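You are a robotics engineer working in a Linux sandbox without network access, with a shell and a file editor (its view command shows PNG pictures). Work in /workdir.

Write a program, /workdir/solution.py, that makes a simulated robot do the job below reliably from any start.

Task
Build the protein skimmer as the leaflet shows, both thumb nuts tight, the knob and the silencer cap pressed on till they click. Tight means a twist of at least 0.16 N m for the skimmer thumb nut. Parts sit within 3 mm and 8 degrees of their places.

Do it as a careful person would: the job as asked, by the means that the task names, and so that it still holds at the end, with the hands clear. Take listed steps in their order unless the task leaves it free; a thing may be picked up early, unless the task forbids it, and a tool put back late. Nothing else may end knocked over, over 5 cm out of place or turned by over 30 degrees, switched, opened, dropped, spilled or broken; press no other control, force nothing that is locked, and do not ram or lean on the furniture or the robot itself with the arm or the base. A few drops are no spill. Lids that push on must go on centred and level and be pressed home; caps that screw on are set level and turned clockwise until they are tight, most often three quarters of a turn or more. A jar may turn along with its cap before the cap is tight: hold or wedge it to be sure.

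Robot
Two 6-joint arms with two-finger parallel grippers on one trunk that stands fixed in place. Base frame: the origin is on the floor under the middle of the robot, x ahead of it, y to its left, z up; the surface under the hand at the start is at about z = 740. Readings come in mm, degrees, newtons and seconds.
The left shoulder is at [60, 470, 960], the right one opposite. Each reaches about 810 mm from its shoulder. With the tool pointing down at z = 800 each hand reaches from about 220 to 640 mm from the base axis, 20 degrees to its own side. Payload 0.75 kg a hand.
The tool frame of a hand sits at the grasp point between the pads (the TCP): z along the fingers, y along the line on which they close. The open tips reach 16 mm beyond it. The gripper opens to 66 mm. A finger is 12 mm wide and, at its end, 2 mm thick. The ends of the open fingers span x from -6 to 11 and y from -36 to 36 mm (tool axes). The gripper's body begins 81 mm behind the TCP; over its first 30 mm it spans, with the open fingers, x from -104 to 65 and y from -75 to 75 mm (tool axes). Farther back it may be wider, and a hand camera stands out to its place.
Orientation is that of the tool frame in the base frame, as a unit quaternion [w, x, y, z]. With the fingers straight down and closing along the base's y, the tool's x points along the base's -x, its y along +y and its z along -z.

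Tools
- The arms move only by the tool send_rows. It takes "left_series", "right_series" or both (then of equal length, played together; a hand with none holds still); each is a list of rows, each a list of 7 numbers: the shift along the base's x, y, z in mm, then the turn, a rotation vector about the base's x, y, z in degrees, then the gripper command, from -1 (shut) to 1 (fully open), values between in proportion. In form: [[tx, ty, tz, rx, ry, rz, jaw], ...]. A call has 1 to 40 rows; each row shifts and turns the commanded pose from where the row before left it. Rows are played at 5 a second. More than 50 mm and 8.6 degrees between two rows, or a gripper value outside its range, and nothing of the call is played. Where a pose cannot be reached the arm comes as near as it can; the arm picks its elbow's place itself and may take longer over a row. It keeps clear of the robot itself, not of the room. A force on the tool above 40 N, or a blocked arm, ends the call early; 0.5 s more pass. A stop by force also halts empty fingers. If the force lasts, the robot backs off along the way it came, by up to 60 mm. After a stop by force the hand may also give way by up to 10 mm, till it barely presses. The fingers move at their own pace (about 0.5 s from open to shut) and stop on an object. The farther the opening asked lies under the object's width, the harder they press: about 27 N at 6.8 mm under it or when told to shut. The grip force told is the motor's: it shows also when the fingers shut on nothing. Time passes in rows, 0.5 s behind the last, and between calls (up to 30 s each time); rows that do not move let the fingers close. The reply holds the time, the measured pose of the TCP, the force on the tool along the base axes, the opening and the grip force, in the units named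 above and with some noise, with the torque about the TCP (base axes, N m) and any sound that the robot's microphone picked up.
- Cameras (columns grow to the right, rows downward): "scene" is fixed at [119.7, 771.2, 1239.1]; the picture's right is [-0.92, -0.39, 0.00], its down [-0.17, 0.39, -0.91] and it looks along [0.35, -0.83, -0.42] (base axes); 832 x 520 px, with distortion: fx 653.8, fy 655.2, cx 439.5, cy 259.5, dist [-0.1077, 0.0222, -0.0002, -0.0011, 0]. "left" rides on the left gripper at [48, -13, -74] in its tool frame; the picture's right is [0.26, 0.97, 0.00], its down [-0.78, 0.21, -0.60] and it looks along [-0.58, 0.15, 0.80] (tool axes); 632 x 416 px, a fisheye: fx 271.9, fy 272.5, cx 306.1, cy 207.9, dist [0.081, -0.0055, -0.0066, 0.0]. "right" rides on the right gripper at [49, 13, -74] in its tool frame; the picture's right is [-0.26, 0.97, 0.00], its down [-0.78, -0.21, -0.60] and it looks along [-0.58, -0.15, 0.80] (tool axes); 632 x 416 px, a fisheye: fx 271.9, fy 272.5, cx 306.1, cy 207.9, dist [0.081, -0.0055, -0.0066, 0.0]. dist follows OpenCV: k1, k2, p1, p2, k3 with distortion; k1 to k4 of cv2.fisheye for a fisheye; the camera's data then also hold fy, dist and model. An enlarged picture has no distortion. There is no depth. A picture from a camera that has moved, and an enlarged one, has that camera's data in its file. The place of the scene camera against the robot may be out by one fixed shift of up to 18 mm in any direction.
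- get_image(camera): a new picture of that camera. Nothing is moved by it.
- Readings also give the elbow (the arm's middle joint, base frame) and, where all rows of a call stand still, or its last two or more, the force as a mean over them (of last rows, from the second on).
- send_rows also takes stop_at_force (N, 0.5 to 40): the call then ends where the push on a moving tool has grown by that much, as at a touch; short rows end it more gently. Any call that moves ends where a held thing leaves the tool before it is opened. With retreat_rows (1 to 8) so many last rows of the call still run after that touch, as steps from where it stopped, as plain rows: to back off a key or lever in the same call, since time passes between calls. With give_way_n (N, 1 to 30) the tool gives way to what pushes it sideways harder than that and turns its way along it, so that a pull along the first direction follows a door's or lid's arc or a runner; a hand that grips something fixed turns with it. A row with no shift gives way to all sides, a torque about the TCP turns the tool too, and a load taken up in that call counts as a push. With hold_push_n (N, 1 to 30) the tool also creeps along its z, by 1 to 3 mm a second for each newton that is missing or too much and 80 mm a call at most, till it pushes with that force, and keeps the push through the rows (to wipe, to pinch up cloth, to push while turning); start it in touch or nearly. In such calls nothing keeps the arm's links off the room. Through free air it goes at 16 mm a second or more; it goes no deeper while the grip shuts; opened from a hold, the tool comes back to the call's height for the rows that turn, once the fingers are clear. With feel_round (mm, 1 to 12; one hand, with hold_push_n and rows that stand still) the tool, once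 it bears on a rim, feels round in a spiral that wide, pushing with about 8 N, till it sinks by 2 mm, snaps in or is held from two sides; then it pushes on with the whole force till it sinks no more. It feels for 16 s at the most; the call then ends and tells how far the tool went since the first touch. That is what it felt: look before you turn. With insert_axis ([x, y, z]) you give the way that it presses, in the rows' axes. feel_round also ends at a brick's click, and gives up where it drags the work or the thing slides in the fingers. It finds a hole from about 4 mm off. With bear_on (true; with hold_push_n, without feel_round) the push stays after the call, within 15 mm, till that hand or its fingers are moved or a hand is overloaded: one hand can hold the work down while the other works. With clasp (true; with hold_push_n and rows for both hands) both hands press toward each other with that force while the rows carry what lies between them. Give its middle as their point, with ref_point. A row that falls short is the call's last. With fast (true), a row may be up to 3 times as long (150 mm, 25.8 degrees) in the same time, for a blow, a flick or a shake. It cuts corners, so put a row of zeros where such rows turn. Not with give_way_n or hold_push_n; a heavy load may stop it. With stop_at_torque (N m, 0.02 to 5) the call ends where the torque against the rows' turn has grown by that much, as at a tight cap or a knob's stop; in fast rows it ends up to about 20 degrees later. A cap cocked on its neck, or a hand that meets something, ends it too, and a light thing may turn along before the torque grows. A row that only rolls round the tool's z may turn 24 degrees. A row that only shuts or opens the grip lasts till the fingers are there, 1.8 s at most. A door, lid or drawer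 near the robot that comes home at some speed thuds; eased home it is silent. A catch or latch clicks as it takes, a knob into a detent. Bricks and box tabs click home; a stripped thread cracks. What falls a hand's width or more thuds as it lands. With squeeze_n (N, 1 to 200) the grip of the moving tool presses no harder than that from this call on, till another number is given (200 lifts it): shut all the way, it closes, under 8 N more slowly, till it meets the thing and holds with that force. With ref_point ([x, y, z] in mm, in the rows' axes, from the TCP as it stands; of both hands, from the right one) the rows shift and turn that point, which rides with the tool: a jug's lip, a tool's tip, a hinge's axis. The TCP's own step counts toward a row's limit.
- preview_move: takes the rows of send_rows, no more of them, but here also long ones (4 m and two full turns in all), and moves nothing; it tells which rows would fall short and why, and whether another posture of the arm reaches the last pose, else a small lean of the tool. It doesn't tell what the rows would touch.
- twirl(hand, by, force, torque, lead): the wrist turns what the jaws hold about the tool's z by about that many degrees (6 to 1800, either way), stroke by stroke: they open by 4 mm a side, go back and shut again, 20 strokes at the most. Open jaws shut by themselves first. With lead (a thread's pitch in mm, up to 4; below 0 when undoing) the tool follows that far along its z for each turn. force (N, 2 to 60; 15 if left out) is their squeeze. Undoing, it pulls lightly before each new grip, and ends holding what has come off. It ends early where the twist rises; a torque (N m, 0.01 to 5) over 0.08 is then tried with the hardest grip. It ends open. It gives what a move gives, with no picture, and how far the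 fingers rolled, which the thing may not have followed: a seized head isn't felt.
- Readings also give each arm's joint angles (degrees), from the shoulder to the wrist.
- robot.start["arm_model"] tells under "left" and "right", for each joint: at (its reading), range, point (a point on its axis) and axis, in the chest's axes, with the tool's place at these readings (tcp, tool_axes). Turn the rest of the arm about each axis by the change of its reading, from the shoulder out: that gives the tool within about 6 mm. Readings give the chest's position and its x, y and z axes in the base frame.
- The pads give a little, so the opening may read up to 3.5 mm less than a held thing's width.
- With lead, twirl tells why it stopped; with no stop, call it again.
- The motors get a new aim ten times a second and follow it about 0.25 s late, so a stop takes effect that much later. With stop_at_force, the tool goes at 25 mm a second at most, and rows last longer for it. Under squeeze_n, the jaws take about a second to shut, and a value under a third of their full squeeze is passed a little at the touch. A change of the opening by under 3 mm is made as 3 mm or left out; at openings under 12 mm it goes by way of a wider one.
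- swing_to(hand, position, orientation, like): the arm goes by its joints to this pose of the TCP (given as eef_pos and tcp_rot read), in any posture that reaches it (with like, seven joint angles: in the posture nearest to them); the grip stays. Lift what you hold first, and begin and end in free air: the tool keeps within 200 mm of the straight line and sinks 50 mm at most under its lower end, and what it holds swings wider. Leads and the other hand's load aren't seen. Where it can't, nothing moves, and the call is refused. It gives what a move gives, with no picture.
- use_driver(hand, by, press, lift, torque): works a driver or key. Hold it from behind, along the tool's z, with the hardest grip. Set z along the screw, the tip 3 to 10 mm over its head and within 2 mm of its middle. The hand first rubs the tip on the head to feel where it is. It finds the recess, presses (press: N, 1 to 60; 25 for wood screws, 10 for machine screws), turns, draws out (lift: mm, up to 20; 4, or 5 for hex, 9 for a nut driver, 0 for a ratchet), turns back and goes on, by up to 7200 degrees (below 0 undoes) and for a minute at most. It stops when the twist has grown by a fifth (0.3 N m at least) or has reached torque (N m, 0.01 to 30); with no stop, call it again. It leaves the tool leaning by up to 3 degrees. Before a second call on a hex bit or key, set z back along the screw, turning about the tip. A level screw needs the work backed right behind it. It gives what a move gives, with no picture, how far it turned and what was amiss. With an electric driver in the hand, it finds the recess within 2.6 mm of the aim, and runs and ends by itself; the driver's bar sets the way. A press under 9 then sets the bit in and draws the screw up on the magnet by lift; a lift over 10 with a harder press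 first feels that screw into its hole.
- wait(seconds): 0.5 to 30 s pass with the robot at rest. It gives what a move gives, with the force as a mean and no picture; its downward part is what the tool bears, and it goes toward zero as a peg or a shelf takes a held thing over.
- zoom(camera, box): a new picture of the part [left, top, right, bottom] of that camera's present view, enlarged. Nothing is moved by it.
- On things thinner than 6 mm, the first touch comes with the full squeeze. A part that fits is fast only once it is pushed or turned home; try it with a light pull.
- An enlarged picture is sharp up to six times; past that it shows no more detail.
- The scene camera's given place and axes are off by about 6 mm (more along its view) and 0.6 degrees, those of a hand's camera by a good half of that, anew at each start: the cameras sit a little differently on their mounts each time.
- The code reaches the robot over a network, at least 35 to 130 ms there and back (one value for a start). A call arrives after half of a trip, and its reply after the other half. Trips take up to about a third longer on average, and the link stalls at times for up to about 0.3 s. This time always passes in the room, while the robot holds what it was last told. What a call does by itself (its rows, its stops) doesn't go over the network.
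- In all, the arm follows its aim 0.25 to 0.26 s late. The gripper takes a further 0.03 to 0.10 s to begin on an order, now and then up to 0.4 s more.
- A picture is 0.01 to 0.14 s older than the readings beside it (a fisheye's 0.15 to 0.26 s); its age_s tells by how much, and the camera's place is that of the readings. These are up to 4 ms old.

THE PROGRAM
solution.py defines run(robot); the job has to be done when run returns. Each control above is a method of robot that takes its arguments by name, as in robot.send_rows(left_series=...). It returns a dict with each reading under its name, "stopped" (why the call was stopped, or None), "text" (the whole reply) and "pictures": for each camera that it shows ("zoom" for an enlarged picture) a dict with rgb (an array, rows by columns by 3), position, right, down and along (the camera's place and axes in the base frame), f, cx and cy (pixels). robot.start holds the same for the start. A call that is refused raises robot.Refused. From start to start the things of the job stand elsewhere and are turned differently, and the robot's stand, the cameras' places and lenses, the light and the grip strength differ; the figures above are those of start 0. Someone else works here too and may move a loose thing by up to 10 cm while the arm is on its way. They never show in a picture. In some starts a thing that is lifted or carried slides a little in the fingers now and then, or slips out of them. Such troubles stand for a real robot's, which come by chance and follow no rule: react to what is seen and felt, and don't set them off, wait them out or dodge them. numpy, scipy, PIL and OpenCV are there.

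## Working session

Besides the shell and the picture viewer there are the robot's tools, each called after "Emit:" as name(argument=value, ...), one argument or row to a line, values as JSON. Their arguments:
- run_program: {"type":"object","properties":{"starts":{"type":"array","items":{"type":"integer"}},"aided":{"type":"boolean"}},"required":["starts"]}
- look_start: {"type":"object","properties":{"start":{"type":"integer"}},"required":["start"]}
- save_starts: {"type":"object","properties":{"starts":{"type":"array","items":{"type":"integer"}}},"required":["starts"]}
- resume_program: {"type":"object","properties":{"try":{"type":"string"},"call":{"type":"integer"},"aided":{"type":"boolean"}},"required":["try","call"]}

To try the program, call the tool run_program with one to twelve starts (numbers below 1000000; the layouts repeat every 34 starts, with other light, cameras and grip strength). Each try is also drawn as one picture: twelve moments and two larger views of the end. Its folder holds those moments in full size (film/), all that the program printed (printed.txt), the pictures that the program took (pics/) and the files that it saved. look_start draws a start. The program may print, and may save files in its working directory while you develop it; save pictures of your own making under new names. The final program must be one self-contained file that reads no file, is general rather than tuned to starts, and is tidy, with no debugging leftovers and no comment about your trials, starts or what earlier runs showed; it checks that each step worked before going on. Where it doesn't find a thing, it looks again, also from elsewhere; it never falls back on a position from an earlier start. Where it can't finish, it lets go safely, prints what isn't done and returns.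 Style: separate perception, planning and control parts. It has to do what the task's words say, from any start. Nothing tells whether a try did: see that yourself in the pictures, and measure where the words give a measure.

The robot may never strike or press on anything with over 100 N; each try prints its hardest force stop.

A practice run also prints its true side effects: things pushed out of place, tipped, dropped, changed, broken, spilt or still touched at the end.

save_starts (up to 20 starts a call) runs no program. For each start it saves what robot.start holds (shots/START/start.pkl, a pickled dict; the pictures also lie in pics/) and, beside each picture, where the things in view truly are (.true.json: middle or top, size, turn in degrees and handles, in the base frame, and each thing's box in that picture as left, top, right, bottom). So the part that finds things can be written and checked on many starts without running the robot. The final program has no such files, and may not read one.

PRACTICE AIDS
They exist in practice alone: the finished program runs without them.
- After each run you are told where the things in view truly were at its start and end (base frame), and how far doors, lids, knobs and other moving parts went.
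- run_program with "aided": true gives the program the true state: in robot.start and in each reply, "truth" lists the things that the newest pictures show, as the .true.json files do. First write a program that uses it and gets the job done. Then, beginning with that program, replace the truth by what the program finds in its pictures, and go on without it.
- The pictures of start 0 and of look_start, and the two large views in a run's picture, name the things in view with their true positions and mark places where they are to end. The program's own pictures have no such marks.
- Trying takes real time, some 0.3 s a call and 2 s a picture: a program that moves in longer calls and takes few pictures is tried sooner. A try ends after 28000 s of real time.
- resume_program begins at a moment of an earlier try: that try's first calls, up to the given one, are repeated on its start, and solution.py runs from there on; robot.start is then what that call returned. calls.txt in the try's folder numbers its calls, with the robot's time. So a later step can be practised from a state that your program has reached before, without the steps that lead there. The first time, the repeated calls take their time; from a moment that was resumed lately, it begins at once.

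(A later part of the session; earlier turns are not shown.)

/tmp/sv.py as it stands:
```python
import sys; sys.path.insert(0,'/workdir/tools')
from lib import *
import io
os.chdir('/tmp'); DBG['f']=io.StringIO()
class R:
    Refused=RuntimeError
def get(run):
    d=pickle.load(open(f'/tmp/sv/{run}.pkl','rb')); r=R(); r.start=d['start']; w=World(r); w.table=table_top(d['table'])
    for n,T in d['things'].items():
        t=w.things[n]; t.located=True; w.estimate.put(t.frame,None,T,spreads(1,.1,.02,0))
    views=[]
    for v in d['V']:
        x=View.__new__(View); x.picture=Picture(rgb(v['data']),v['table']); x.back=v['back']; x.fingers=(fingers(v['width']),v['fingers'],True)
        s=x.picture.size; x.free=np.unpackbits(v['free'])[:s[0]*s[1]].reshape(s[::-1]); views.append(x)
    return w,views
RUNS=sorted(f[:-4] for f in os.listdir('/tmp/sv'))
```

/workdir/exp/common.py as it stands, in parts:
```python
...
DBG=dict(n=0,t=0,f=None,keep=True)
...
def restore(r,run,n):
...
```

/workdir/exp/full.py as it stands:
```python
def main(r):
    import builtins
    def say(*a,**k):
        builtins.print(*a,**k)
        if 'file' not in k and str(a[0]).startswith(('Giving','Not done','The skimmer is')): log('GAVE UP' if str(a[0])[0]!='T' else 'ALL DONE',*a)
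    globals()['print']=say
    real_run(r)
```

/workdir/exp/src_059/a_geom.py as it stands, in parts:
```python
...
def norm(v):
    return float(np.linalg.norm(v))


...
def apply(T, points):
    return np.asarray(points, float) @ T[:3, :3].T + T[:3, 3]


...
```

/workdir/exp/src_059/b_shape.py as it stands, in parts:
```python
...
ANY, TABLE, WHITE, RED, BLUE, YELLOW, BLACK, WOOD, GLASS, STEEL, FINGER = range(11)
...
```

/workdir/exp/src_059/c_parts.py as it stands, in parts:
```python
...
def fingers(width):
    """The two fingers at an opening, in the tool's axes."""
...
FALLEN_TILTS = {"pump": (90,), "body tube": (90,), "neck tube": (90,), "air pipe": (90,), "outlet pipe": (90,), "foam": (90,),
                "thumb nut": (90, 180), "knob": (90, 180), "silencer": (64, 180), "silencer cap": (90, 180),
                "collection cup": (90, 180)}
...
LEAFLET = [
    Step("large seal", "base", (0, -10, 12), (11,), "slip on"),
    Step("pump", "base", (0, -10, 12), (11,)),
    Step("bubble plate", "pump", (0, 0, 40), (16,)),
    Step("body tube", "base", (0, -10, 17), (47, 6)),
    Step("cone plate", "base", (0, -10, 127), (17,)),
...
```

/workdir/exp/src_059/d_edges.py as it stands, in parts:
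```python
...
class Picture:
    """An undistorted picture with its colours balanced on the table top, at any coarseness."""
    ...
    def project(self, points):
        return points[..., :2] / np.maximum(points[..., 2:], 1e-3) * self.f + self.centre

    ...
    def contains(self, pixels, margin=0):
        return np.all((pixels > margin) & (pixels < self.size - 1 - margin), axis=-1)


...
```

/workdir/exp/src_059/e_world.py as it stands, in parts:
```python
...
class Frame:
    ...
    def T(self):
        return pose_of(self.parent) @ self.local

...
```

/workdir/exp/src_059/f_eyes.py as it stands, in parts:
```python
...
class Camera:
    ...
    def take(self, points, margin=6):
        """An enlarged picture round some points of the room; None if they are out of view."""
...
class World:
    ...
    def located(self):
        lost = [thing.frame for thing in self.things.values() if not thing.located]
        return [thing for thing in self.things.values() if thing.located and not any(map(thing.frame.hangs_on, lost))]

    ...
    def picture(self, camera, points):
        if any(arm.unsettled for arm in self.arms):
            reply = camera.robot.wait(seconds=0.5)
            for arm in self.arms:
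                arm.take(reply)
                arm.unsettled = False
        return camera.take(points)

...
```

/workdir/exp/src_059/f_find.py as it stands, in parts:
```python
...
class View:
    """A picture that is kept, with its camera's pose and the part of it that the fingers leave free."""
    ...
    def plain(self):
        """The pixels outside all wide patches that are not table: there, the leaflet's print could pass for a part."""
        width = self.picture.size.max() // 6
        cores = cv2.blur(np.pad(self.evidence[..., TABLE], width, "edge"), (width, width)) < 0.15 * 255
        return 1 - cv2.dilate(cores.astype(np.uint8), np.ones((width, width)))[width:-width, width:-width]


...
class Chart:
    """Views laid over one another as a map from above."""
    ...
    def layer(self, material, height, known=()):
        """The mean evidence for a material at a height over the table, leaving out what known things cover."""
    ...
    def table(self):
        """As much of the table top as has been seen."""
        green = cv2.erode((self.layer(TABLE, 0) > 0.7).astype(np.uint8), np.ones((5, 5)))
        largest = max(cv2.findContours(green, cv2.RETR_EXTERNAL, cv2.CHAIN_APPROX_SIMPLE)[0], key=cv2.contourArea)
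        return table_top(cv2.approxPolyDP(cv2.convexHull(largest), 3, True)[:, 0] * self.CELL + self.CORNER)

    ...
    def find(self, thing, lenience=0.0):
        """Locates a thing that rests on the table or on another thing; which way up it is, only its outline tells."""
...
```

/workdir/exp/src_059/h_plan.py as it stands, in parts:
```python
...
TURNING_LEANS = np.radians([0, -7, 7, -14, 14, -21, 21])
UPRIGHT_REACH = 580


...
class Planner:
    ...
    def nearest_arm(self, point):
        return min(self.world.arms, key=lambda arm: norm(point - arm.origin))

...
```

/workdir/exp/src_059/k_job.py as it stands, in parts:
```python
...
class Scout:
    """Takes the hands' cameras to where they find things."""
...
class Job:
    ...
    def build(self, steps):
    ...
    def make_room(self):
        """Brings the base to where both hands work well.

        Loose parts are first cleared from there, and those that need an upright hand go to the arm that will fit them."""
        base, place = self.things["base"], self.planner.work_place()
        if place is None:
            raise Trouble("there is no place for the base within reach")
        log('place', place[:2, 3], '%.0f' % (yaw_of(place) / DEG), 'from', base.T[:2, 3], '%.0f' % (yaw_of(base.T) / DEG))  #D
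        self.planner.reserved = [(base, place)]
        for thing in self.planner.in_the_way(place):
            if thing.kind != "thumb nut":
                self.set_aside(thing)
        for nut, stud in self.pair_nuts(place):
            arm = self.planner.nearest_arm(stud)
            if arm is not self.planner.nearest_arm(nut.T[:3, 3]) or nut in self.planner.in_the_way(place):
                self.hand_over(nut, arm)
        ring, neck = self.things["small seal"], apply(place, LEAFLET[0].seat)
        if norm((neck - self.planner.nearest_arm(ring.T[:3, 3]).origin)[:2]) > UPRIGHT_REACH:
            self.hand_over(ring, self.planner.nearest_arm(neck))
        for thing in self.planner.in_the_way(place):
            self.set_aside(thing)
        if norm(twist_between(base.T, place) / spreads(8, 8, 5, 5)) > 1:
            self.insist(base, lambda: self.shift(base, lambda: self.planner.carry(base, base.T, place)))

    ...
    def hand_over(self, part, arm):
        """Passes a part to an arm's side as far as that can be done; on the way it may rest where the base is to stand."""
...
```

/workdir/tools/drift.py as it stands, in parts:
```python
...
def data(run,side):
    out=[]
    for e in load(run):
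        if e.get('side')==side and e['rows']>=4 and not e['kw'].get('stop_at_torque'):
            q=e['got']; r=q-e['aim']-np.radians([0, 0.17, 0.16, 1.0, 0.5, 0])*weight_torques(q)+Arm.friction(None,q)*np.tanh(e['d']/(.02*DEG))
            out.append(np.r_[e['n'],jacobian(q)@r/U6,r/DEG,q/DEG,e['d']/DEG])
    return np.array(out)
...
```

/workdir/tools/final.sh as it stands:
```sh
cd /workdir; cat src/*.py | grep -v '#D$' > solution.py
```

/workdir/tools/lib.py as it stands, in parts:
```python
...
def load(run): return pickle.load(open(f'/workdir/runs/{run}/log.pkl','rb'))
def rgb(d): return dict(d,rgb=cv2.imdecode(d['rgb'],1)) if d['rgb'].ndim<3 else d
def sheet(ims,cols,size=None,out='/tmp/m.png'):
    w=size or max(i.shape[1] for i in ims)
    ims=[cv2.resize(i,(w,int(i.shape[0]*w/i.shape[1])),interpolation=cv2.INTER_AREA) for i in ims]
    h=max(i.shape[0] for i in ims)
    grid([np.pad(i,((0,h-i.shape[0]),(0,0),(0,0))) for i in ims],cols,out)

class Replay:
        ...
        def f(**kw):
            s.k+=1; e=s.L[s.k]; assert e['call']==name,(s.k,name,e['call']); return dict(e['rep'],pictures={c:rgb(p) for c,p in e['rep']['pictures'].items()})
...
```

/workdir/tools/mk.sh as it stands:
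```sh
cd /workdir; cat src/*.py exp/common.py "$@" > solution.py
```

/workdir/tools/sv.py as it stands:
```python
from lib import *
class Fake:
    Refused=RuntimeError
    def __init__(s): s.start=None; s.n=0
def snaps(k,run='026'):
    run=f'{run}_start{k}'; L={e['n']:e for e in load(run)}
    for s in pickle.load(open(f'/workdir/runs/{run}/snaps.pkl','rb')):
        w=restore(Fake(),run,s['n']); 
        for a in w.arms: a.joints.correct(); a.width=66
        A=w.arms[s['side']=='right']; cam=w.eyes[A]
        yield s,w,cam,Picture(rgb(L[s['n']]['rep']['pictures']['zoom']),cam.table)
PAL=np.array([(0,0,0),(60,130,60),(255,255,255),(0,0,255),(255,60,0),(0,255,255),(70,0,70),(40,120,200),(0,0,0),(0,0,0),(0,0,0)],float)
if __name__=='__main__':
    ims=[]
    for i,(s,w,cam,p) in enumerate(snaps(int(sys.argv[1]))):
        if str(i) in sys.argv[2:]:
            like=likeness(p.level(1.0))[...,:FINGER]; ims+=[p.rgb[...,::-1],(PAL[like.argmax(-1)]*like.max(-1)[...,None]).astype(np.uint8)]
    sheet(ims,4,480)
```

```bash
cd /workdir; grep -n UPRIGHT_REACH src/*.py; python3 - <<'E'
import sys; sys.path.insert(0,'tools'); from ed import sub
sub('src/h_plan.py','UPRIGHT_REACH = 580\n','UPRIGHT_REACH = {"small seal": 580, "large seal": 620}\n')
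sub('src/k_job.py','''        ring, neck = self.things["small seal"], apply(place, LEAFLET[0].seat)
        if norm((neck - self.planner.nearest_arm(ring.T[:3, 3]).origin)[:2]) > UPRIGHT_REACH:
            self.hand_over(ring, self.planner.nearest_arm(neck))
''','''        axis = apply(place, LEAFLET[0].seat)
        for name, reach in UPRIGHT_REACH.items():
            if norm((axis - self.planner.nearest_arm(self.things[name].T[:3, 3]).origin)[:2]) > reach:
                self.hand_over(self.things[name], self.planner.nearest_arm(axis))
''')
E
export OMP_NUM_THREADS=1 OPENBLAS_NUM_THREADS=1; (V=1 python3 tools/dry.py 27 m 27 & V=1 python3 tools/dry.py s1 27 s2 27 s3 27; wait)
```

```text
src/h_plan.py:10:UPRIGHT_REACH = 580
src/k_job.py:285:        if norm((neck - self.planner.nearest_arm(ring.T[:3, 3]).origin)[:2]) > UPRIGHT_REACH:
27 p ok 37s place [ 380. -100.] -90 pump:R0/0.0 firs:R0/0.0 smal:R7/2.7 larg:L0/0.5 larg:R0/0.0 base:R0/0.0 larg:R0/1.9 pump:R7/0.2 bubb:R-35/3.0 body:L28/1.1 cone:L39/3.3 firs:R0/0.1 seco:R0/0.1 air :R14/0.4 outl:R21/0.6 sile:R7/0.1 knob:R0/0.2 foam:L28/2.8 cap:R34/2.0 neck:R0/0.0 smal:R0/1.9 coll:R0/0.0 cup :R0/0.0
27 s1 ok 42s place [380. 100.] -90 pump:L0/0.0 knob:R7/0.1 smal:L7/2.6 larg:R0/0.5 larg:L0/0.0 base:L0/0.0 larg:L0/1.9 pump:L7/0.2 bubb:R44/4.3 body:L0/0.0 cone:R44/3.4 firs:L0/0.1 seco:L-35/3.5 seco:L0/0.1 air :L14/0.4 outl:L21/0.6 sile:L28/1.7 knob:R21/1.3 foam:L0/0.6 cap:L0/0.3 neck:L0/0.0 smal:L0/1.9 coll:L0/0.0 cup :L21/0.6
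27 m ok 36s place [380. 100.] -90 pump:L0/0.0 seco:L0/0.0 smal:L7/2.7 larg:R0/0.5 larg:L0/0.0 base:L0/0.0 larg:L0/1.9 pump:L7/0.2 bubb:L-35/3.0 body:R28/1.1 cone:R44/3.4 firs:L0/0.1 seco:L0/0.1 air :L14/0.4 outl:L21/0.6 sile:L0/0.0 knob:L7/0.2 foam:L34/4.7 cap:L34/2.1 neck:L0/0.0 smal:L0/1.9 coll:L0/0.0 cup :L0/0.0
27 s2 ok 43s place [380. 100.] -90 pump:L0/0.0 seco:L0/0.0 smal:L7/2.7 larg:R0/0.5 larg:L0/0.0 base:L0/0.0 larg:L0/1.9 pump:L7/0.2 bubb:L0/0.2 body:L0/0.0 cone:R44/3.4 firs:L0/0.1 seco:L0/0.1 air :L14/0.4 outl:L21/0.6 sile:L0/0.0 knob:R28/1.5 foam:L0/0.6 cap:L34/2.1 neck:L0/0.0 smal:L0/1.9 coll:R34/2.3 cup :L21/0.6
27 s3 ok 36s place [ 380. -100.] -90 sile:R0/0.0 foam:L7/0.1 smal:R7/2.7 larg:L0/0.5 larg:R0/0.0 base:R0/0.0 larg:R0/1.9 pump:R34/2.8 bubb:R0/0.1 body:R21/0.8 cone:L39/3.3 firs:R0/0.1 seco:R0/0.1 air :R14/0.4 outl:R21/0.6 sile:R7/0.1 knob:L39/3.4 foam:L28/2.8 cap:R7/0.4 neck:R0/0.0 smal:R0/1.9 coll:L34/2.3 cup :R0/0.0
```

```bash
cd /workdir; sh tools/mk.sh exp/full.py
```

```text
(no output)
```

Emit:
run_program(
  starts=[163,197],
  aided=true,
)

```text
start 163: the program ran to its end; ended at 1928 s after 1357 calls; force stops 1, the hardest at 44 N; side effects: none; picture: runs/060_start163/film.png
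truly, at the start (base frame, mm): skimmer base middle [488.0, -125.0, 812.0], turned -83.0 degrees; large seal middle [397.0, 146.0, 759.0], turned -107.0 degrees; skimmer pump middle [360.0, -208.0, 768.0], turned -65.0 degrees; bubble plate middle [655.0, -222.0, 746.0], turned -68.0 degrees; body tube middle [549.0, 299.0, 795.0], turned -166.0 degrees; cone plate middle [611.0, 127.0, 765.0], turned 34.0 degrees; outlet pipe middle [658.0, -333.0, 823.0], turned -101.0 degrees; air pipe middle [649.0, -382.0, 820.0], turned -101.0 degrees; air silencer middle [374.0, -286.0, 758.0], turned 117.0 degrees; silencer foam middle [504.0, 1.0, 756.0], turned -161.0 degrees; neck tube middle [560.0, -522.0, 772.0], turned -171.0 degrees; small seal middle [375.0, 69.0, 759.0], turned -107.0 degrees; collection cup middle [364.0, -410.0, 770.0], turned 114.0 degrees; cup lid middle [455.0, -284.0, 753.0], turned -87.0 degrees; skimmer thumb nut middle [352.0, -30.0, 748.0], turned 34.0 degrees; skimmer thumb nut middle [530.0, -268.0, 748.0], turned -36.0 degrees
truly, at the end (base frame, mm): skimmer base middle [361.0, -89.0, 812.0], turned -90.0 degrees; large seal middle [351.0, -89.0, 754.0], turned -163.0 degrees; skimmer pump middle [350.0, -89.0, 780.0], turned -31.0 degrees; bubble plate middle [350.0, -89.0, 798.0], turned -10.0 degrees; body tube middle [351.0, -88.0, 812.0], turned 153.0 degrees; cone plate middle [364.0, -88.0, 892.0], turned -90.0 degrees; outlet pipe middle [397.0, -134.0, 827.0], turned -68.0 degrees; air pipe middle [397.0, -43.0, 825.0], turned -68.0 degrees; air silencer middle [398.0, -43.0, 903.0], turned -180.0 degrees; silencer foam middle [398.0, -42.0, 917.0], turned -128.0 degrees; neck tube middle [352.0, -89.0, 935.0], turned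 -118.0 degrees; small seal middle [351.0, -90.0, 920.0], turned 150.0 degrees; collection cup middle [352.0, -90.0, 952.0], turned 153.0 degrees; cup lid middle [352.0, -90.0, 989.0], turned -62.0 degrees; skimmer thumb nut middle [351.0, -155.0, 884.0], turned -55.0 degrees; skimmer thumb nut middle [350.0, -23.0, 884.0], turned -92.0 degrees
the large seal is not between the fingers; looking again
stopped in row 14 (right hand): the force on the tool passed its limit at 44 N (the readings are from after the stop); the commanded pose is now the measured one; looking again
The skimmer is built.

start 197: the program ran to its end; ended at 2057 s after 1490 calls; force stops 0; side effects: none; picture: runs/060_start197/film.png
truly, at the start (base frame, mm): skimmer base middle [488.0, -125.0, 812.0], turned -83.0 degrees; large seal middle [397.0, 146.0, 759.0], turned -107.0 degrees; skimmer pump middle [360.0, -208.0, 768.0], turned -65.0 degrees; bubble plate middle [655.0, -222.0, 746.0], turned -68.0 degrees; body tube middle [549.0, 299.0, 795.0], turned -166.0 degrees; cone plate middle [611.0, 127.0, 765.0], turned 34.0 degrees; outlet pipe middle [658.0, -333.0, 823.0], turned -101.0 degrees; air pipe middle [649.0, -382.0, 820.0], turned -101.0 degrees; air silencer middle [374.0, -286.0, 758.0], turned 117.0 degrees; silencer foam middle [504.0, 1.0, 756.0], turned -161.0 degrees; neck tube middle [560.0, -522.0, 772.0], turned -171.0 degrees; small seal middle [375.0, 69.0, 759.0], turned -107.0 degrees; collection cup middle [364.0, -410.0, 770.0], turned 114.0 degrees; cup lid middle [455.0, -284.0, 753.0], turned -87.0 degrees; skimmer thumb nut middle [352.0, -30.0, 748.0], turned 34.0 degrees; skimmer thumb nut middle [530.0, -268.0, 748.0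], turned -36.0 degrees
truly, at the end (base frame, mm): skimmer base middle [369.0, -93.0, 812.0], turned -89.0 degrees; large seal middle [358.0, -93.0, 754.0], turned -147.0 degrees; skimmer pump middle [359.0, -93.0, 780.0], turned -29.0 degrees; bubble plate middle [359.0, -93.0, 798.0], turned -23.0 degrees; body tube middle [358.0, -93.0, 812.0], turned 130.0 degrees; cone plate middle [372.0, -93.0, 892.0], turned -89.0 degrees; outlet pipe middle [405.0, -138.0, 827.0], turned -67.0 degrees; air pipe middle [404.0, -46.0, 824.0], turned -55.0 degrees; air silencer middle [404.0, -46.0, 903.0], turned 180.0 degrees; silencer foam middle [404.0, -46.0, 917.0], turned -121.0 degrees; neck tube middle [358.0, -93.0, 935.0], turned -120.0 degrees; small seal middle [358.0, -93.0, 920.0], turned 168.0 degrees; collection cup middle [310.0, -597.0, 769.0], turned 165.0 degrees; cup lid middle [455.0, -284.0, 753.0], turned -87.0 degrees; skimmer thumb nut middle [359.0, -159.0, 884.0], turned -52.0 degrees; skimmer thumb nut middle [358.0, -27.0, 884.0], turned -174.0 degrees
stopped in row 5 (right hand): the held thing left the tool; the commanded pose is now the measured one; looking again
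the fingers met something at the air pipe; looking again
stopped in row 7 (right hand): the held thing left the tool; the commanded pose is now the measured one; looking again
not found: collection cup; looking again
not found: collection cup; looking again
Giving up: the collection cup could not be put in its place
Not done: collection cup, cup lid
```

```bash
cd /workdir; grep -v "  fit " runs/060_start197/dbg.txt | awk '/pick collection/{f=1} f{print}' | cut -c1-150 | head -90; echo; grep -v "  fit \|guess" runs/060_start163/dbg.txt | grep -B9 -A8 "TROUBLE" | cut -c1-170;  grep -v "  fit \|guess" runs/060_start197/dbg.txt | grep -B5 -A3 "TROUBLE" | cut -c1-170 | head -24
```

```text
1247 1751| pick collection cup right lean 0 cost 0.0
1252 1760|   at [ 0.25  0.51  0.38  0.2  -0.15 -0.09]
1253 1761|   width 56.2
1257 1767|    TEXT send_rows heard: thud / stopped in row 7 (right hand): the held thing left the tool; the commanded pose is now the measured one
1258 1768| TROUBLE stopped in row 7 (right hand): the held thing left the tool; the commanded pose is now the measured one
1371 1907| TROUBLE not found: collection cup
1484 2046| TROUBLE not found: collection cup
1484 2046| GAVE UP Giving up: the collection cup could not be put in its place
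1490 2057| GAVE UP Not done: collection cup, cup lid

261 364|   aligned [0.56 1.18] [ 0.94  1.59 13.06]
262 365|   landed [ 0.25  1.08 10.18] [1.1 1.1 3.4]
263 366|   pushed 1 [-0.2   1.16  9.65] [0.5 1.7 6.3]
264 368|   pushed 3 [-0.1   1.31  9.23] [1.6 1.1 9.1]
268 369|   measured [-0.21  1.4   9.45] tilt 0.6 F [1.6 2.3 9.3]
274 374| FITTED large seal [0.26 0.38 5.98] tilt 11.9 False
274 374| straighten large seal right
283 397|   at [ 0.53 -0.08  0.34  0.16  0.04 -0.16]
284 403|   width 5.3
285 405| TROUBLE the large seal is not between the fingers
302 432|   at seat large seal 0.80 [ 2.49  5.36 12.54]
302 432| straighten large seal right
304 454|    TEXT send_rows stopped in row 14 (right hand): the force on the tool passed its limit at 44 N (the readings are from after the stop); the commanded pose is no
305 455| TROUBLE stopped in row 14 (right hand): the force on the tool passed its limit at 44 N (the readings are from after the stop); the commanded pose is now the meas
322 476|   at seat large seal 0.81 [ 2.81  5.21 12.57]
322 476| straighten large seal right
333 512|   at [ 0.26  0.24 -0.02  0.17  0.01 -0.04]
334 513|   width 2.2
335 515|   levelled [-1.58 -1.46  9.95] [11.  10.1 -4.9]
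339 516|   measured [0.12 1.13 7.61] tilt 6.6 F [ 9.7  8.8 -5.1]
346 522| FITTED large seal [0.62 0.85 7.29] tilt 5.5 False
346 522| push large seal right lean 0
192 284|   width 2.4
204 300| pick base right lean 0 cost 0.0
209 311|   at [ 0.   -0.62 -0.48 -0.09  0.07 -0.04]
210 312|   width 49.4
212 316|    TEXT send_rows stopped in row 5 (right hand): the held thing left the tool; the commanded pose is now the measured one
213 316| TROUBLE stopped in row 5 (right hand): the held thing left the tool; the commanded pose is now the measured one
220 324| pick base right lean 0 cost 0.0
232 340|   at [ 0.13 -0.4  -1.25 -0.08 -0.1  -0.1 ]
233 340|   width 49.4
--
749 1173|   twists [0.26 0.08 0.41] 23.2
755 1177| CHECKPOINT 7 air pipe
755 1177| pick air pipe right lean 14 cost 0.4
762 1188|   anchored [ 0.   -1.31 -2.25 -0.11  0.04 -0.  ]
770 1195|   at [-1.45 -0.81 -2.52 -0.19  0.6   0.04]
770 1195| TROUBLE the fingers met something at the air pipe
780 1210| pick air pipe right lean 14 cost 0.4
793 1222|   at [ 0.59  0.06  0.51  0.02 -0.15 -0.02]
794 1223|   width 8.4
--
1247 1751| CHECKPOINT 15 collection cup
1247 1751| pick collection cup right lean 0 cost 0.0
1252 1760|   at [ 0.25  0.51  0.38  0.2  -0.15 -0.09]
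1253 1761|   width 56.2
```

View /workdir/runs/060_start197/film.png

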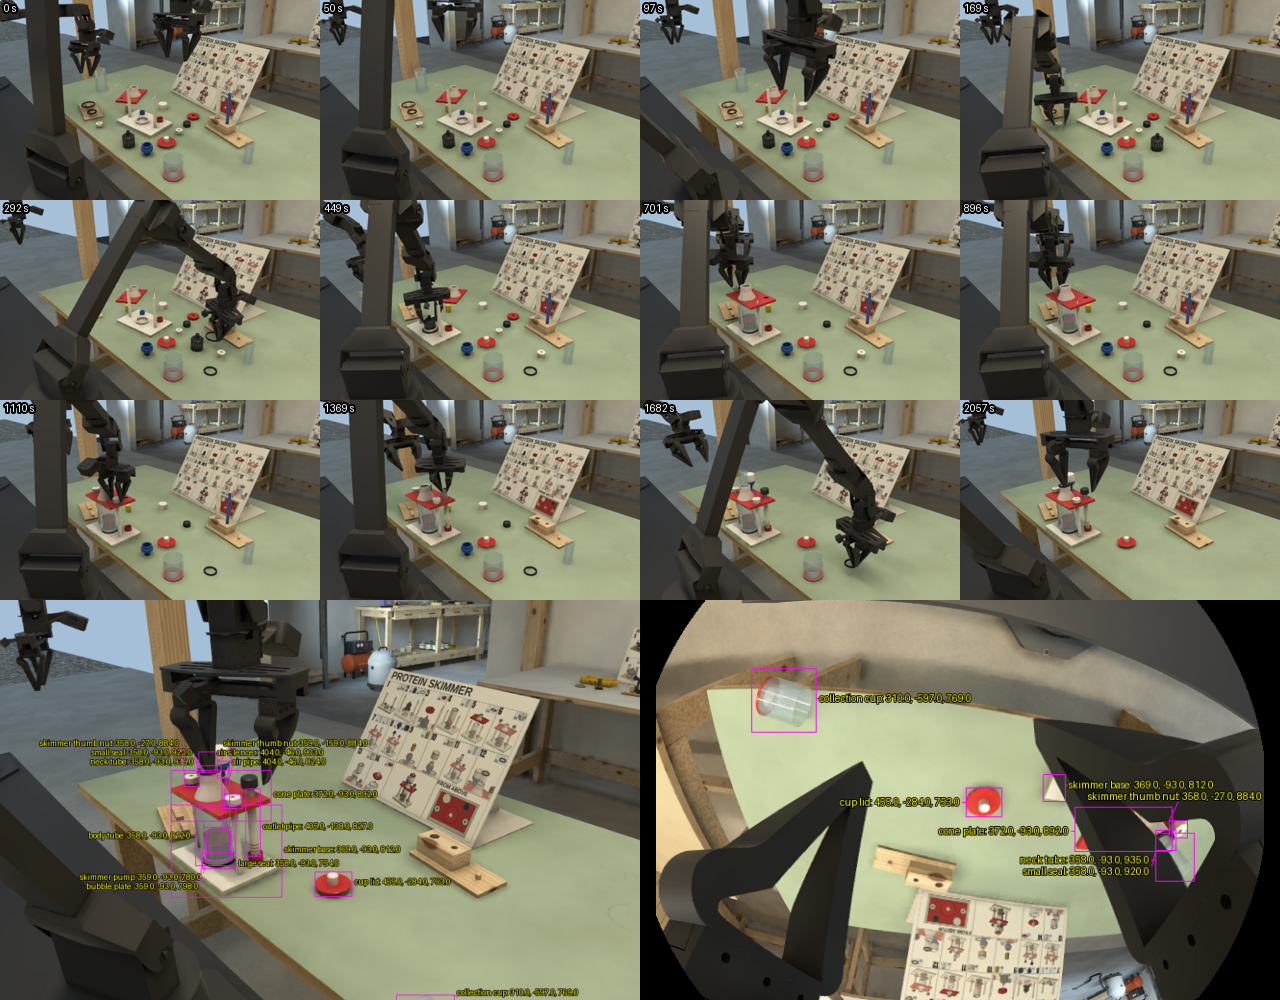

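```bash
cd /workdir; grep -n -A22 "^def restore\|^def checkpoint" exp/common.py; sed -n 125,164p src/h_plan.py; sed -n 401,414p src/h_plan.py; sed -n 95,152p src/g_arm.py; python3 - <<'E'
import sys; sys.path.insert(0,'/workdir/tools')
from lib import *
L={e['n']:e for e in load('060_start163')}
for n in (302,303,304,305):
    e=L[n]; r=e['rep']; kw=e.get('kw') or e.get('args') or {}
    print(n,e['call'],list(e.keys()),r.get('right_eef_pos'),r.get('right_tcp_rot'),r.get('right_force'),r.get('left_eef_pos'))
    for k,v in kw.items(): print('  ',k,np.round(v,1).tolist() if not isinstance(v,str) else v)
E
```

```text
71:def checkpoint(w,name):
72-    F=w.estimate.frames; r=w.arms[0].robot
73-    pickle.dump(dict(start=r.start,P=w.estimate.P,frames=[(None if f.parent is None else F.index(f.parent),f.local) for f in F],table=w.table[0].corners[::2,:2],loc={n:(t.located,t.secured,F.index(t.frame)) for n,t in w.things.items()},
74-      arms=[(a.joints.read,a.joints.offsets,a.opening,a.extra_sag,a.last_aim,a.command) for a in w.arms],tables=[c.table for c in w.eyes.values()],n=r.n),open('ck_%d.pkl'%r.n,'wb')); log('CHECKPOINT',name)
75:def restore(r,run,n):
76-    d=pickle.load(open(f'/workdir/runs/{run}/ck_{n}.pkl','rb')); old(d); now=r.start; r.start=d['start']; w=World(r); F=w.estimate.frames; w.estimate.P=d['P']; w.table=table_top(d['table']) if 'table' in d else table_top(lattice((d['edge'],760),(-680,680))); r.n=DBG['n']=d['n']
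77-    for f,(p,l) in zip(F,d['frames']): f.parent=None if p is None else F[p]; f.local=l
78-    for n,t in w.things.items(): t.located,t.secured,k=d['loc'][n]; t.frame=F[k]
79-    for a,v in zip(w.arms,d['arms']):
80-        a.joints.read,a.joints.offsets,a.opening,a.extra_sag,a.last_aim,a.command=v
81-        if now: a.take(now)
82-    for c,t in zip(w.eyes.values(),d['tables']): c.table=t
83-    return w
84-def old(d):
85-    if 'edge' in d:
86-        del d['frames'][6]; d['frames']=[(p if p is None or p<6 else p-1,l) for p,l in d['frames']]; k=np.r_[0:36,42:len(d['P'])]; d['P']=d['P'][np.ix_(k,k)]; del d['tables'][0]
87-        d['loc']={n:(v,False,8+i) for i,(n,v) in enumerate(d['loc'].items())}
        return [(thing, thing.T) for thing in self.world.located()
                if thing not in but and not any(thing.frame.hangs_on(arm.tool) for arm in self.world.arms)]

    def way(self, arm, goal):
        """Joint angles to pass on the lowest free way to a posture, or None."""
        things = Obstacles.of_things(self.standing())
        other = self.world.other(arm)
        neighbour = Obstacles.of_arm(other, other.angles)
        held = self.world.held_by(arm)

        def gap(q):
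            bodies = arm.bodies(q, max(arm.opening, arm.width))
            floor = height_over_table(*bodies[0]) + 8
            for thing in held:
                bodies.append((thing.solids, arm.pose_at(q) @ thing.frame.local))
                floor = min(floor, apply(bodies[-1][1], thing.corners)[:, 2].min() - TABLE_Z + 8)
            return min(floor, *(min(things.gap(*body, 22), neighbour.gap(*body, 50) - 28) for body in bodies))

        def free(stations, margin):
            for a, b in zip([start, *stations], stations):
                for share in np.linspace(0, 1, int(np.abs(b - a) @ [520, 350, 250, 200, 200, 110] / 18) + 2)[1:]:
                    q = a + (b - a) * share
                    allowed = min(near - 2 + 0.05 * norm(forward(q)[:3, 3] - point) for point, near in ends)
                    if gap(q) < min(margin, allowed):
                        return False
            return True

        start = arm.angles
        ends = [(forward(q)[:3, 3], gap(q)) for q in (start, goal)]
        lowest = min(point[2] for point, _ in ends)
        for margin in (20, 12, 6, 2):
            if free([goal], margin):
                return [goal]
            for detour, rise in itertools.product((False, True), range(40, 440, 45)):
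                middle = (climb(home_posture(arm), lowest + rise) or [home_posture(arm)])[-1:] * detour
                stations = climb(start, lowest + rise) + middle + climb(goal, lowest + rise)[::-1] + [goal]
                if free(stations, margin):
                    return stations
        return None

def climb(q, level, step=70):
    """Postures that take the tool straight up to a level over the shoulder, drawing it in where the arm is too short."""
    T, stations = forward(q), []
    rise = level - T[2, 3]
    for up in np.linspace(0, rise, int(rise / step) + 2)[1:] if rise > 5 else ():
        wrist = T[:3, 3] - T[:3, 2] * HAND + up * EZ
        wrist[2] = min(wrist[2], 480)
        wrist[:2] *= min(1, math.sqrt(599 ** 2 - wrist[2] ** 2) / norm(wrist[:2]))
        higher = inverse(pose(wrist + T[:3, 2] * HAND, T[:3, :3]), limits=False)
        higher[5] = q[5] + wrap(higher[5] - q[5])
        stations.append(np.clip(higher, JOINT_LOW, JOINT_HIGH))
    return stations



    def send(self, aims, **options):
        """Plays motor aims as rows, rounded as the robot rounds them, adding rows where aims lie too far apart."""
        rows, jaw = [], float(np.clip(2 * self.opening / self.OPEN - 1, -1, 1))
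        for aim in aims:
            target = forward(aim)
            step = twist_between(self.command, target)
            for left in range(int(max(norm(step[:3]) / 49, norm(step[3:]) / (8.5 * DEG))) + 1, 0, -1):
                row = twist_between(self.command, target) / left / spreads(1, 1, 1, 1)
                row = [*row[:3].round(1).tolist(), *row[3:].round(2).tolist()]
                self.command = nudged(self.command, row * spreads(1, 1, 1, 1))
                rows.append([*row, jaw])
        self.last_aim, self.unsettled = aims[-1], True
        for first in range(0, len(rows), 40):
            self.take(self.robot.send_rows(**{f"{self.side}_series": rows[first:first + 40]}, **options))
            if self.stopped or "out of reach" in self.text:
                why = self.stopped or f"the {self.side} arm fell short"
                self.anchor()
                raise Stopped(why)

    def anchor(self):
        """Tells the arm outright to stay where it is, so that the pose that rows count from is known."""
        self.last_aim, self.push, self.unsettled = self.aim(self.angles, self.angles), 0.0, True
        self.command = forward(self.last_aim)
        self.take(self.robot.swing_to(hand=self.side, position=(self.command[:3, 3] + self.origin).tolist(),
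                                      orientation=[float(v) for v in to_quaternion(self.command[:3, :3])]))

    def follow(self, path, push=0.0, **options):
        """Goes through true joint angles, one to a row; to push down, each joint is bent as far as that force bends it."""
        pushes = np.linspace(self.push, push, len(path) + 1)[1:]
        self.push = push
        self.send([self.aim(q, before) - force * jacobian(q)[2] / self.STIFFNESS
                   for before, q, force in zip([self.angles, *path], path, pushes)], **options)

    def swing(self, *stations):
        """Goes through joint angles by the joints, easing into the last; a heavy load goes at half the pace."""
        path, stride = [], spreads(42, 42, 7.6, 7.6) / (2 if self.load > 2 else 1)
        for a, b in zip([self.angles, *stations], stations):
            for count in range(int(np.abs(b - a).max() / (9 * DEG)) + 1, 80):
                poses = [forward(a + (b - a) * k / count) for k in range(count + 1)]
                steps = np.array([twist_between(A, B) for A, B in zip(poses, poses[1:])]) / stride
                if np.linalg.norm(steps.reshape(-1, 3), axis=1).max() < 1:
                    break
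            path += [a + (b - a) * (k + 1) / count for k in range(count)]
        before = [self.angles, *path][-2]
        self.extra_sag = 0.5 * self.extra_sag
        self.follow(path[:-1] + [before + (path[-1] - before) * share for share in (0.65, 0.93, 1)])

    def straight(self, start, end, step):
        """Joint angles along a straight line between two poses of the tool."""
        twist = twist_between(start, end)
        count = int(max(norm(twist[:3]) / step, norm(twist[3:]) / (7 * DEG))) + 1
        path = [self.solve(nudged(start, twist * (k + 1) / count), limits=False) for k in range(count)]
        if any(q is None for q in path):
            raise Trouble(f"the {self.side} arm cannot reach along its way")
        return path

    def move(self, T, step=15.0, **options):
302 zoom ['n', 'call', 'kw', 'rep', 'tag'] None None None None
   camera left
   box [219, 82, 404, 235]
303 send_rows ['n', 'call', 'kw', 'rep', 'tag', 'side', 'want', 'd', 'aim', 'got', 'rows'] [243.5, -375.4, 1029.4] [-0.004, -0.222, 0.975, 0.011] [2.1, 2.0, 0.5] [246.8, 396.0, 1029.9]
   left_series [[7.1, 18.3, 15.9, 0.9, 0.4, 2.0, 1.0], [7.2, 18.4, 16.0, 0.9, 0.4, 2.1, 1.0], [9.0, 32.5, 21.2, 1.8, 1.1, 3.6, 1.0], [5.8, 33.7, 19.8, 1.8, 1.0, 3.7, 1.0], [2.7, 34.6, 18.4, 1.9, 1.0, 3.8, 1.0], [-0.5, 35.1, 16.7, 1.9, 1.0, 4.0, 1.0], [-3.8, 35.0, 15.2, 1.9, 1.0, 4.1, 1.0], [-7.0, 34.7, 13.6, 1.9, 1.0, 4.2, 1.0], [-10.1, 33.9, 12.2, 1.9, 1.0, 4.3, 1.0], [-13.1, 32.8, 10.6, 1.9, 1.0, 4.4, 1.0], [-15.9, 31.3, 8.8, 1.8, 1.1, 4.6, 1.0], [-18.4, 29.4, 7.2, 1.8, 1.1, 4.7, 1.0], [-13.3, 17.9, 3.8, 1.2, 0.7, 3.1, 1.0], [-6.0, 7.5, 1.4, 0.5, 0.3, 1.4, 1.0], [-1.5, 1.8, 0.4, 0.1, 0.1, 0.3, 1.0]]
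304 send_rows ['n', 'call', 'kw', 'rep', 'tag'] [397.6, -97.1, 863.7] [0.268, 0.031, 0.962, 0.044] [2.7, 6.0, -3.7] [246.0, 396.5, 1029.6]
   right_series [[27.5, 16.8, -6.1, -2.0, -2.8, -4.0, 1.0], [22.5, 16.2, -8.3, -1.4, -2.8, -3.8, 1.0], [20.9, 19.1, -9.7, -0.9, -3.1, -3.4, 1.0], [19.0, 21.7, -11.0, -0.3, -3.2, -3.0, 1.0], [16.5, 24.4, -12.4, 0.3, -3.2, -2.6, 1.0], [13.6, 26.8, -14.1, 0.8, -3.1, -2.2, 1.0], [10.3, 28.7, -15.8, 1.4, -3.0, -1.8, 1.0], [6.7, 30.5, -17.4, 1.9, -2.7, -1.3, 1.0], [2.7, 31.6, -19.0, 2.4, -2.3, -1.0, 1.0], [-1.5, 32.2, -20.8, 2.8, -1.8, -0.6, 1.0], [-6.1, 32.3, -22.5, 3.1, -1.3, -0.3, 1.0], [-10.6, 31.7, -24.3, 3.3, -0.7, 0.0, 1.0], [-0.4, -6.3, -31.1, -0.9, 0.4, -0.4, 1.0], [-0.3, -0.2, -11.3, -0.0, 0.1, 0.0, 1.0], [-0.1, -0.0, -2.8, 0.0, 0.0, 0.0, 1.0]]
305 swing_to ['n', 'call', 'kw', 'rep', 'tag'] [397.9, -97.0, 864.2] [0.27, 0.029, 0.961, 0.043] [2.5, 2.2, -1.2] [246.1, 396.4, 1029.6]
   hand right
   position [400.7, -93.1, 876.9]
   orientation [0.3, 0.0, 1.0, 0.1]
```

```bash
cd /workdir; cat > /tmp/c1.py <<'E'
import sys; sys.path.insert(0,'/workdir/tools')
from lib import *
import io
os.chdir('/tmp'); RUN='060_start197'; DBG['f']=f=io.StringIO()
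class Done(Exception): pass
ALL=[]
fm0=Scout.find_missing
def fm(s,views,*a):
    w=s.world
    V=[dict(data=v.picture.data,table=v.picture.table0,back=v.back,fingers=v.fingers[1],width=v.width,free=np.packbits(v.free)) for v in views]
    ALL.append(len(V))
    pickle.dump(dict(V=V,things={n:t.T for n,t in w.things.items() if t.located},table=w.table[0].corners[::2,:2],start=d0),open(f'/tmp/edge_{len(ALL)}.pkl','wb'))
    if len(ALL)==5: raise Done
    return False
Scout.find_missing=fm
p0=Picture.__init__
def pi(s,data,table):
    p0(s,data,table); s.data=dict(data,rgb=cv2.imencode('.jpg',data['rgb'],[1,97,7,0x111111])[1]); s.table0=table
Picture.__init__=pi
v0=View.__init__
def vi(s,camera,picture): v0(s,camera,picture); s.width=camera.arm.width
View.__init__=vi
r=Replay(RUN); d0=r.start; r.k=[i for i,e in enumerate(r.L) if e['n']==1247][0]
r.start=None; w=restore(r,RUN,1247); J=Job(w)
for a in w.arms: a.take([e for e in r.L[:r.k+1] if 'left_eef_pos' in e['rep']][-1]['rep'])
try: J.build(LEAFLET[15:])
except Done: pass
print(ALL, w.table[0].corners[::2,:2].round().tolist())
E
python3 /tmp/c1.py 2>&1 | tail
```

```text
stopped in row 7 (right hand): the held thing left the tool; the commanded pose is now the measured one; looking again
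[1, 2, 3, 16, 32] [[801.0, -716.0], [862.0, -594.0], [868.0, 494.0], [861.0, 506.0], [316.0, 510.0], [303.0, -700.0], [328.0, -720.0]]
```

```bash
cd /tmp; cat > /tmp/c2.py <<'E'
from sv import *
w,V=get('../edge_4'); t=w.things['collection cup']; t.tilts=(0,*FALLEN_TILTS.get(t.kind,()))
ims=[]
for v in V:
    p=v.picture.project(apply(v.back,np.array([[318,-604,769.]])))[0]
    if v.picture.contains(p): ims.append((v.picture.rgb[...,::-1]*(0.4+0.6*v.plain[...,None])).astype(np.uint8))
print(len(ims))
C=Chart(w,V); L=C.layer(ANY,29,w.located()); ims.append(np.dstack([(255*L[:480]).astype(np.uint8)]*3))
View.plain=1
for v in V: v.__dict__.pop('plain',None)
L=C.layer(ANY,29,w.located()); ims.append(np.dstack([(255*L[:480]).astype(np.uint8)]*3))
sheet(ims,4,400)
DBG['f']=f=io.StringIO(); C.find(t); print(f.getvalue(), t.located,t.T[:3,3])
E
python3 c2.py
```

```text
1
0 0|   guess collection cup 0.15+0.20 [806.47 508.   769.05] 106 tilt 90 to 106
0 0|   guess collection cup 0.25+0.19 [ 319.98 -571.59  769.05] -105 tilt 90 to -105
0 0|   guess collection cup 0.40+0.19 [ 303.8  -631.94  769.05] 75 tilt 90 to 75
0 0|   guess collection cup 0.22+0.19 [ 331.91 -617.13  769.05] 167 tilt 90 to 167
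0 0|   guess collection cup 0.18+0.19 [ 281.95 -583.98  769.05] -21 tilt 90 to -21
0 0|   guess collection cup 0.19+0.17 [ 310.81 -602.    799.7 ] 180 tilt 180 to 0
 False [0. 0. 0.]
```

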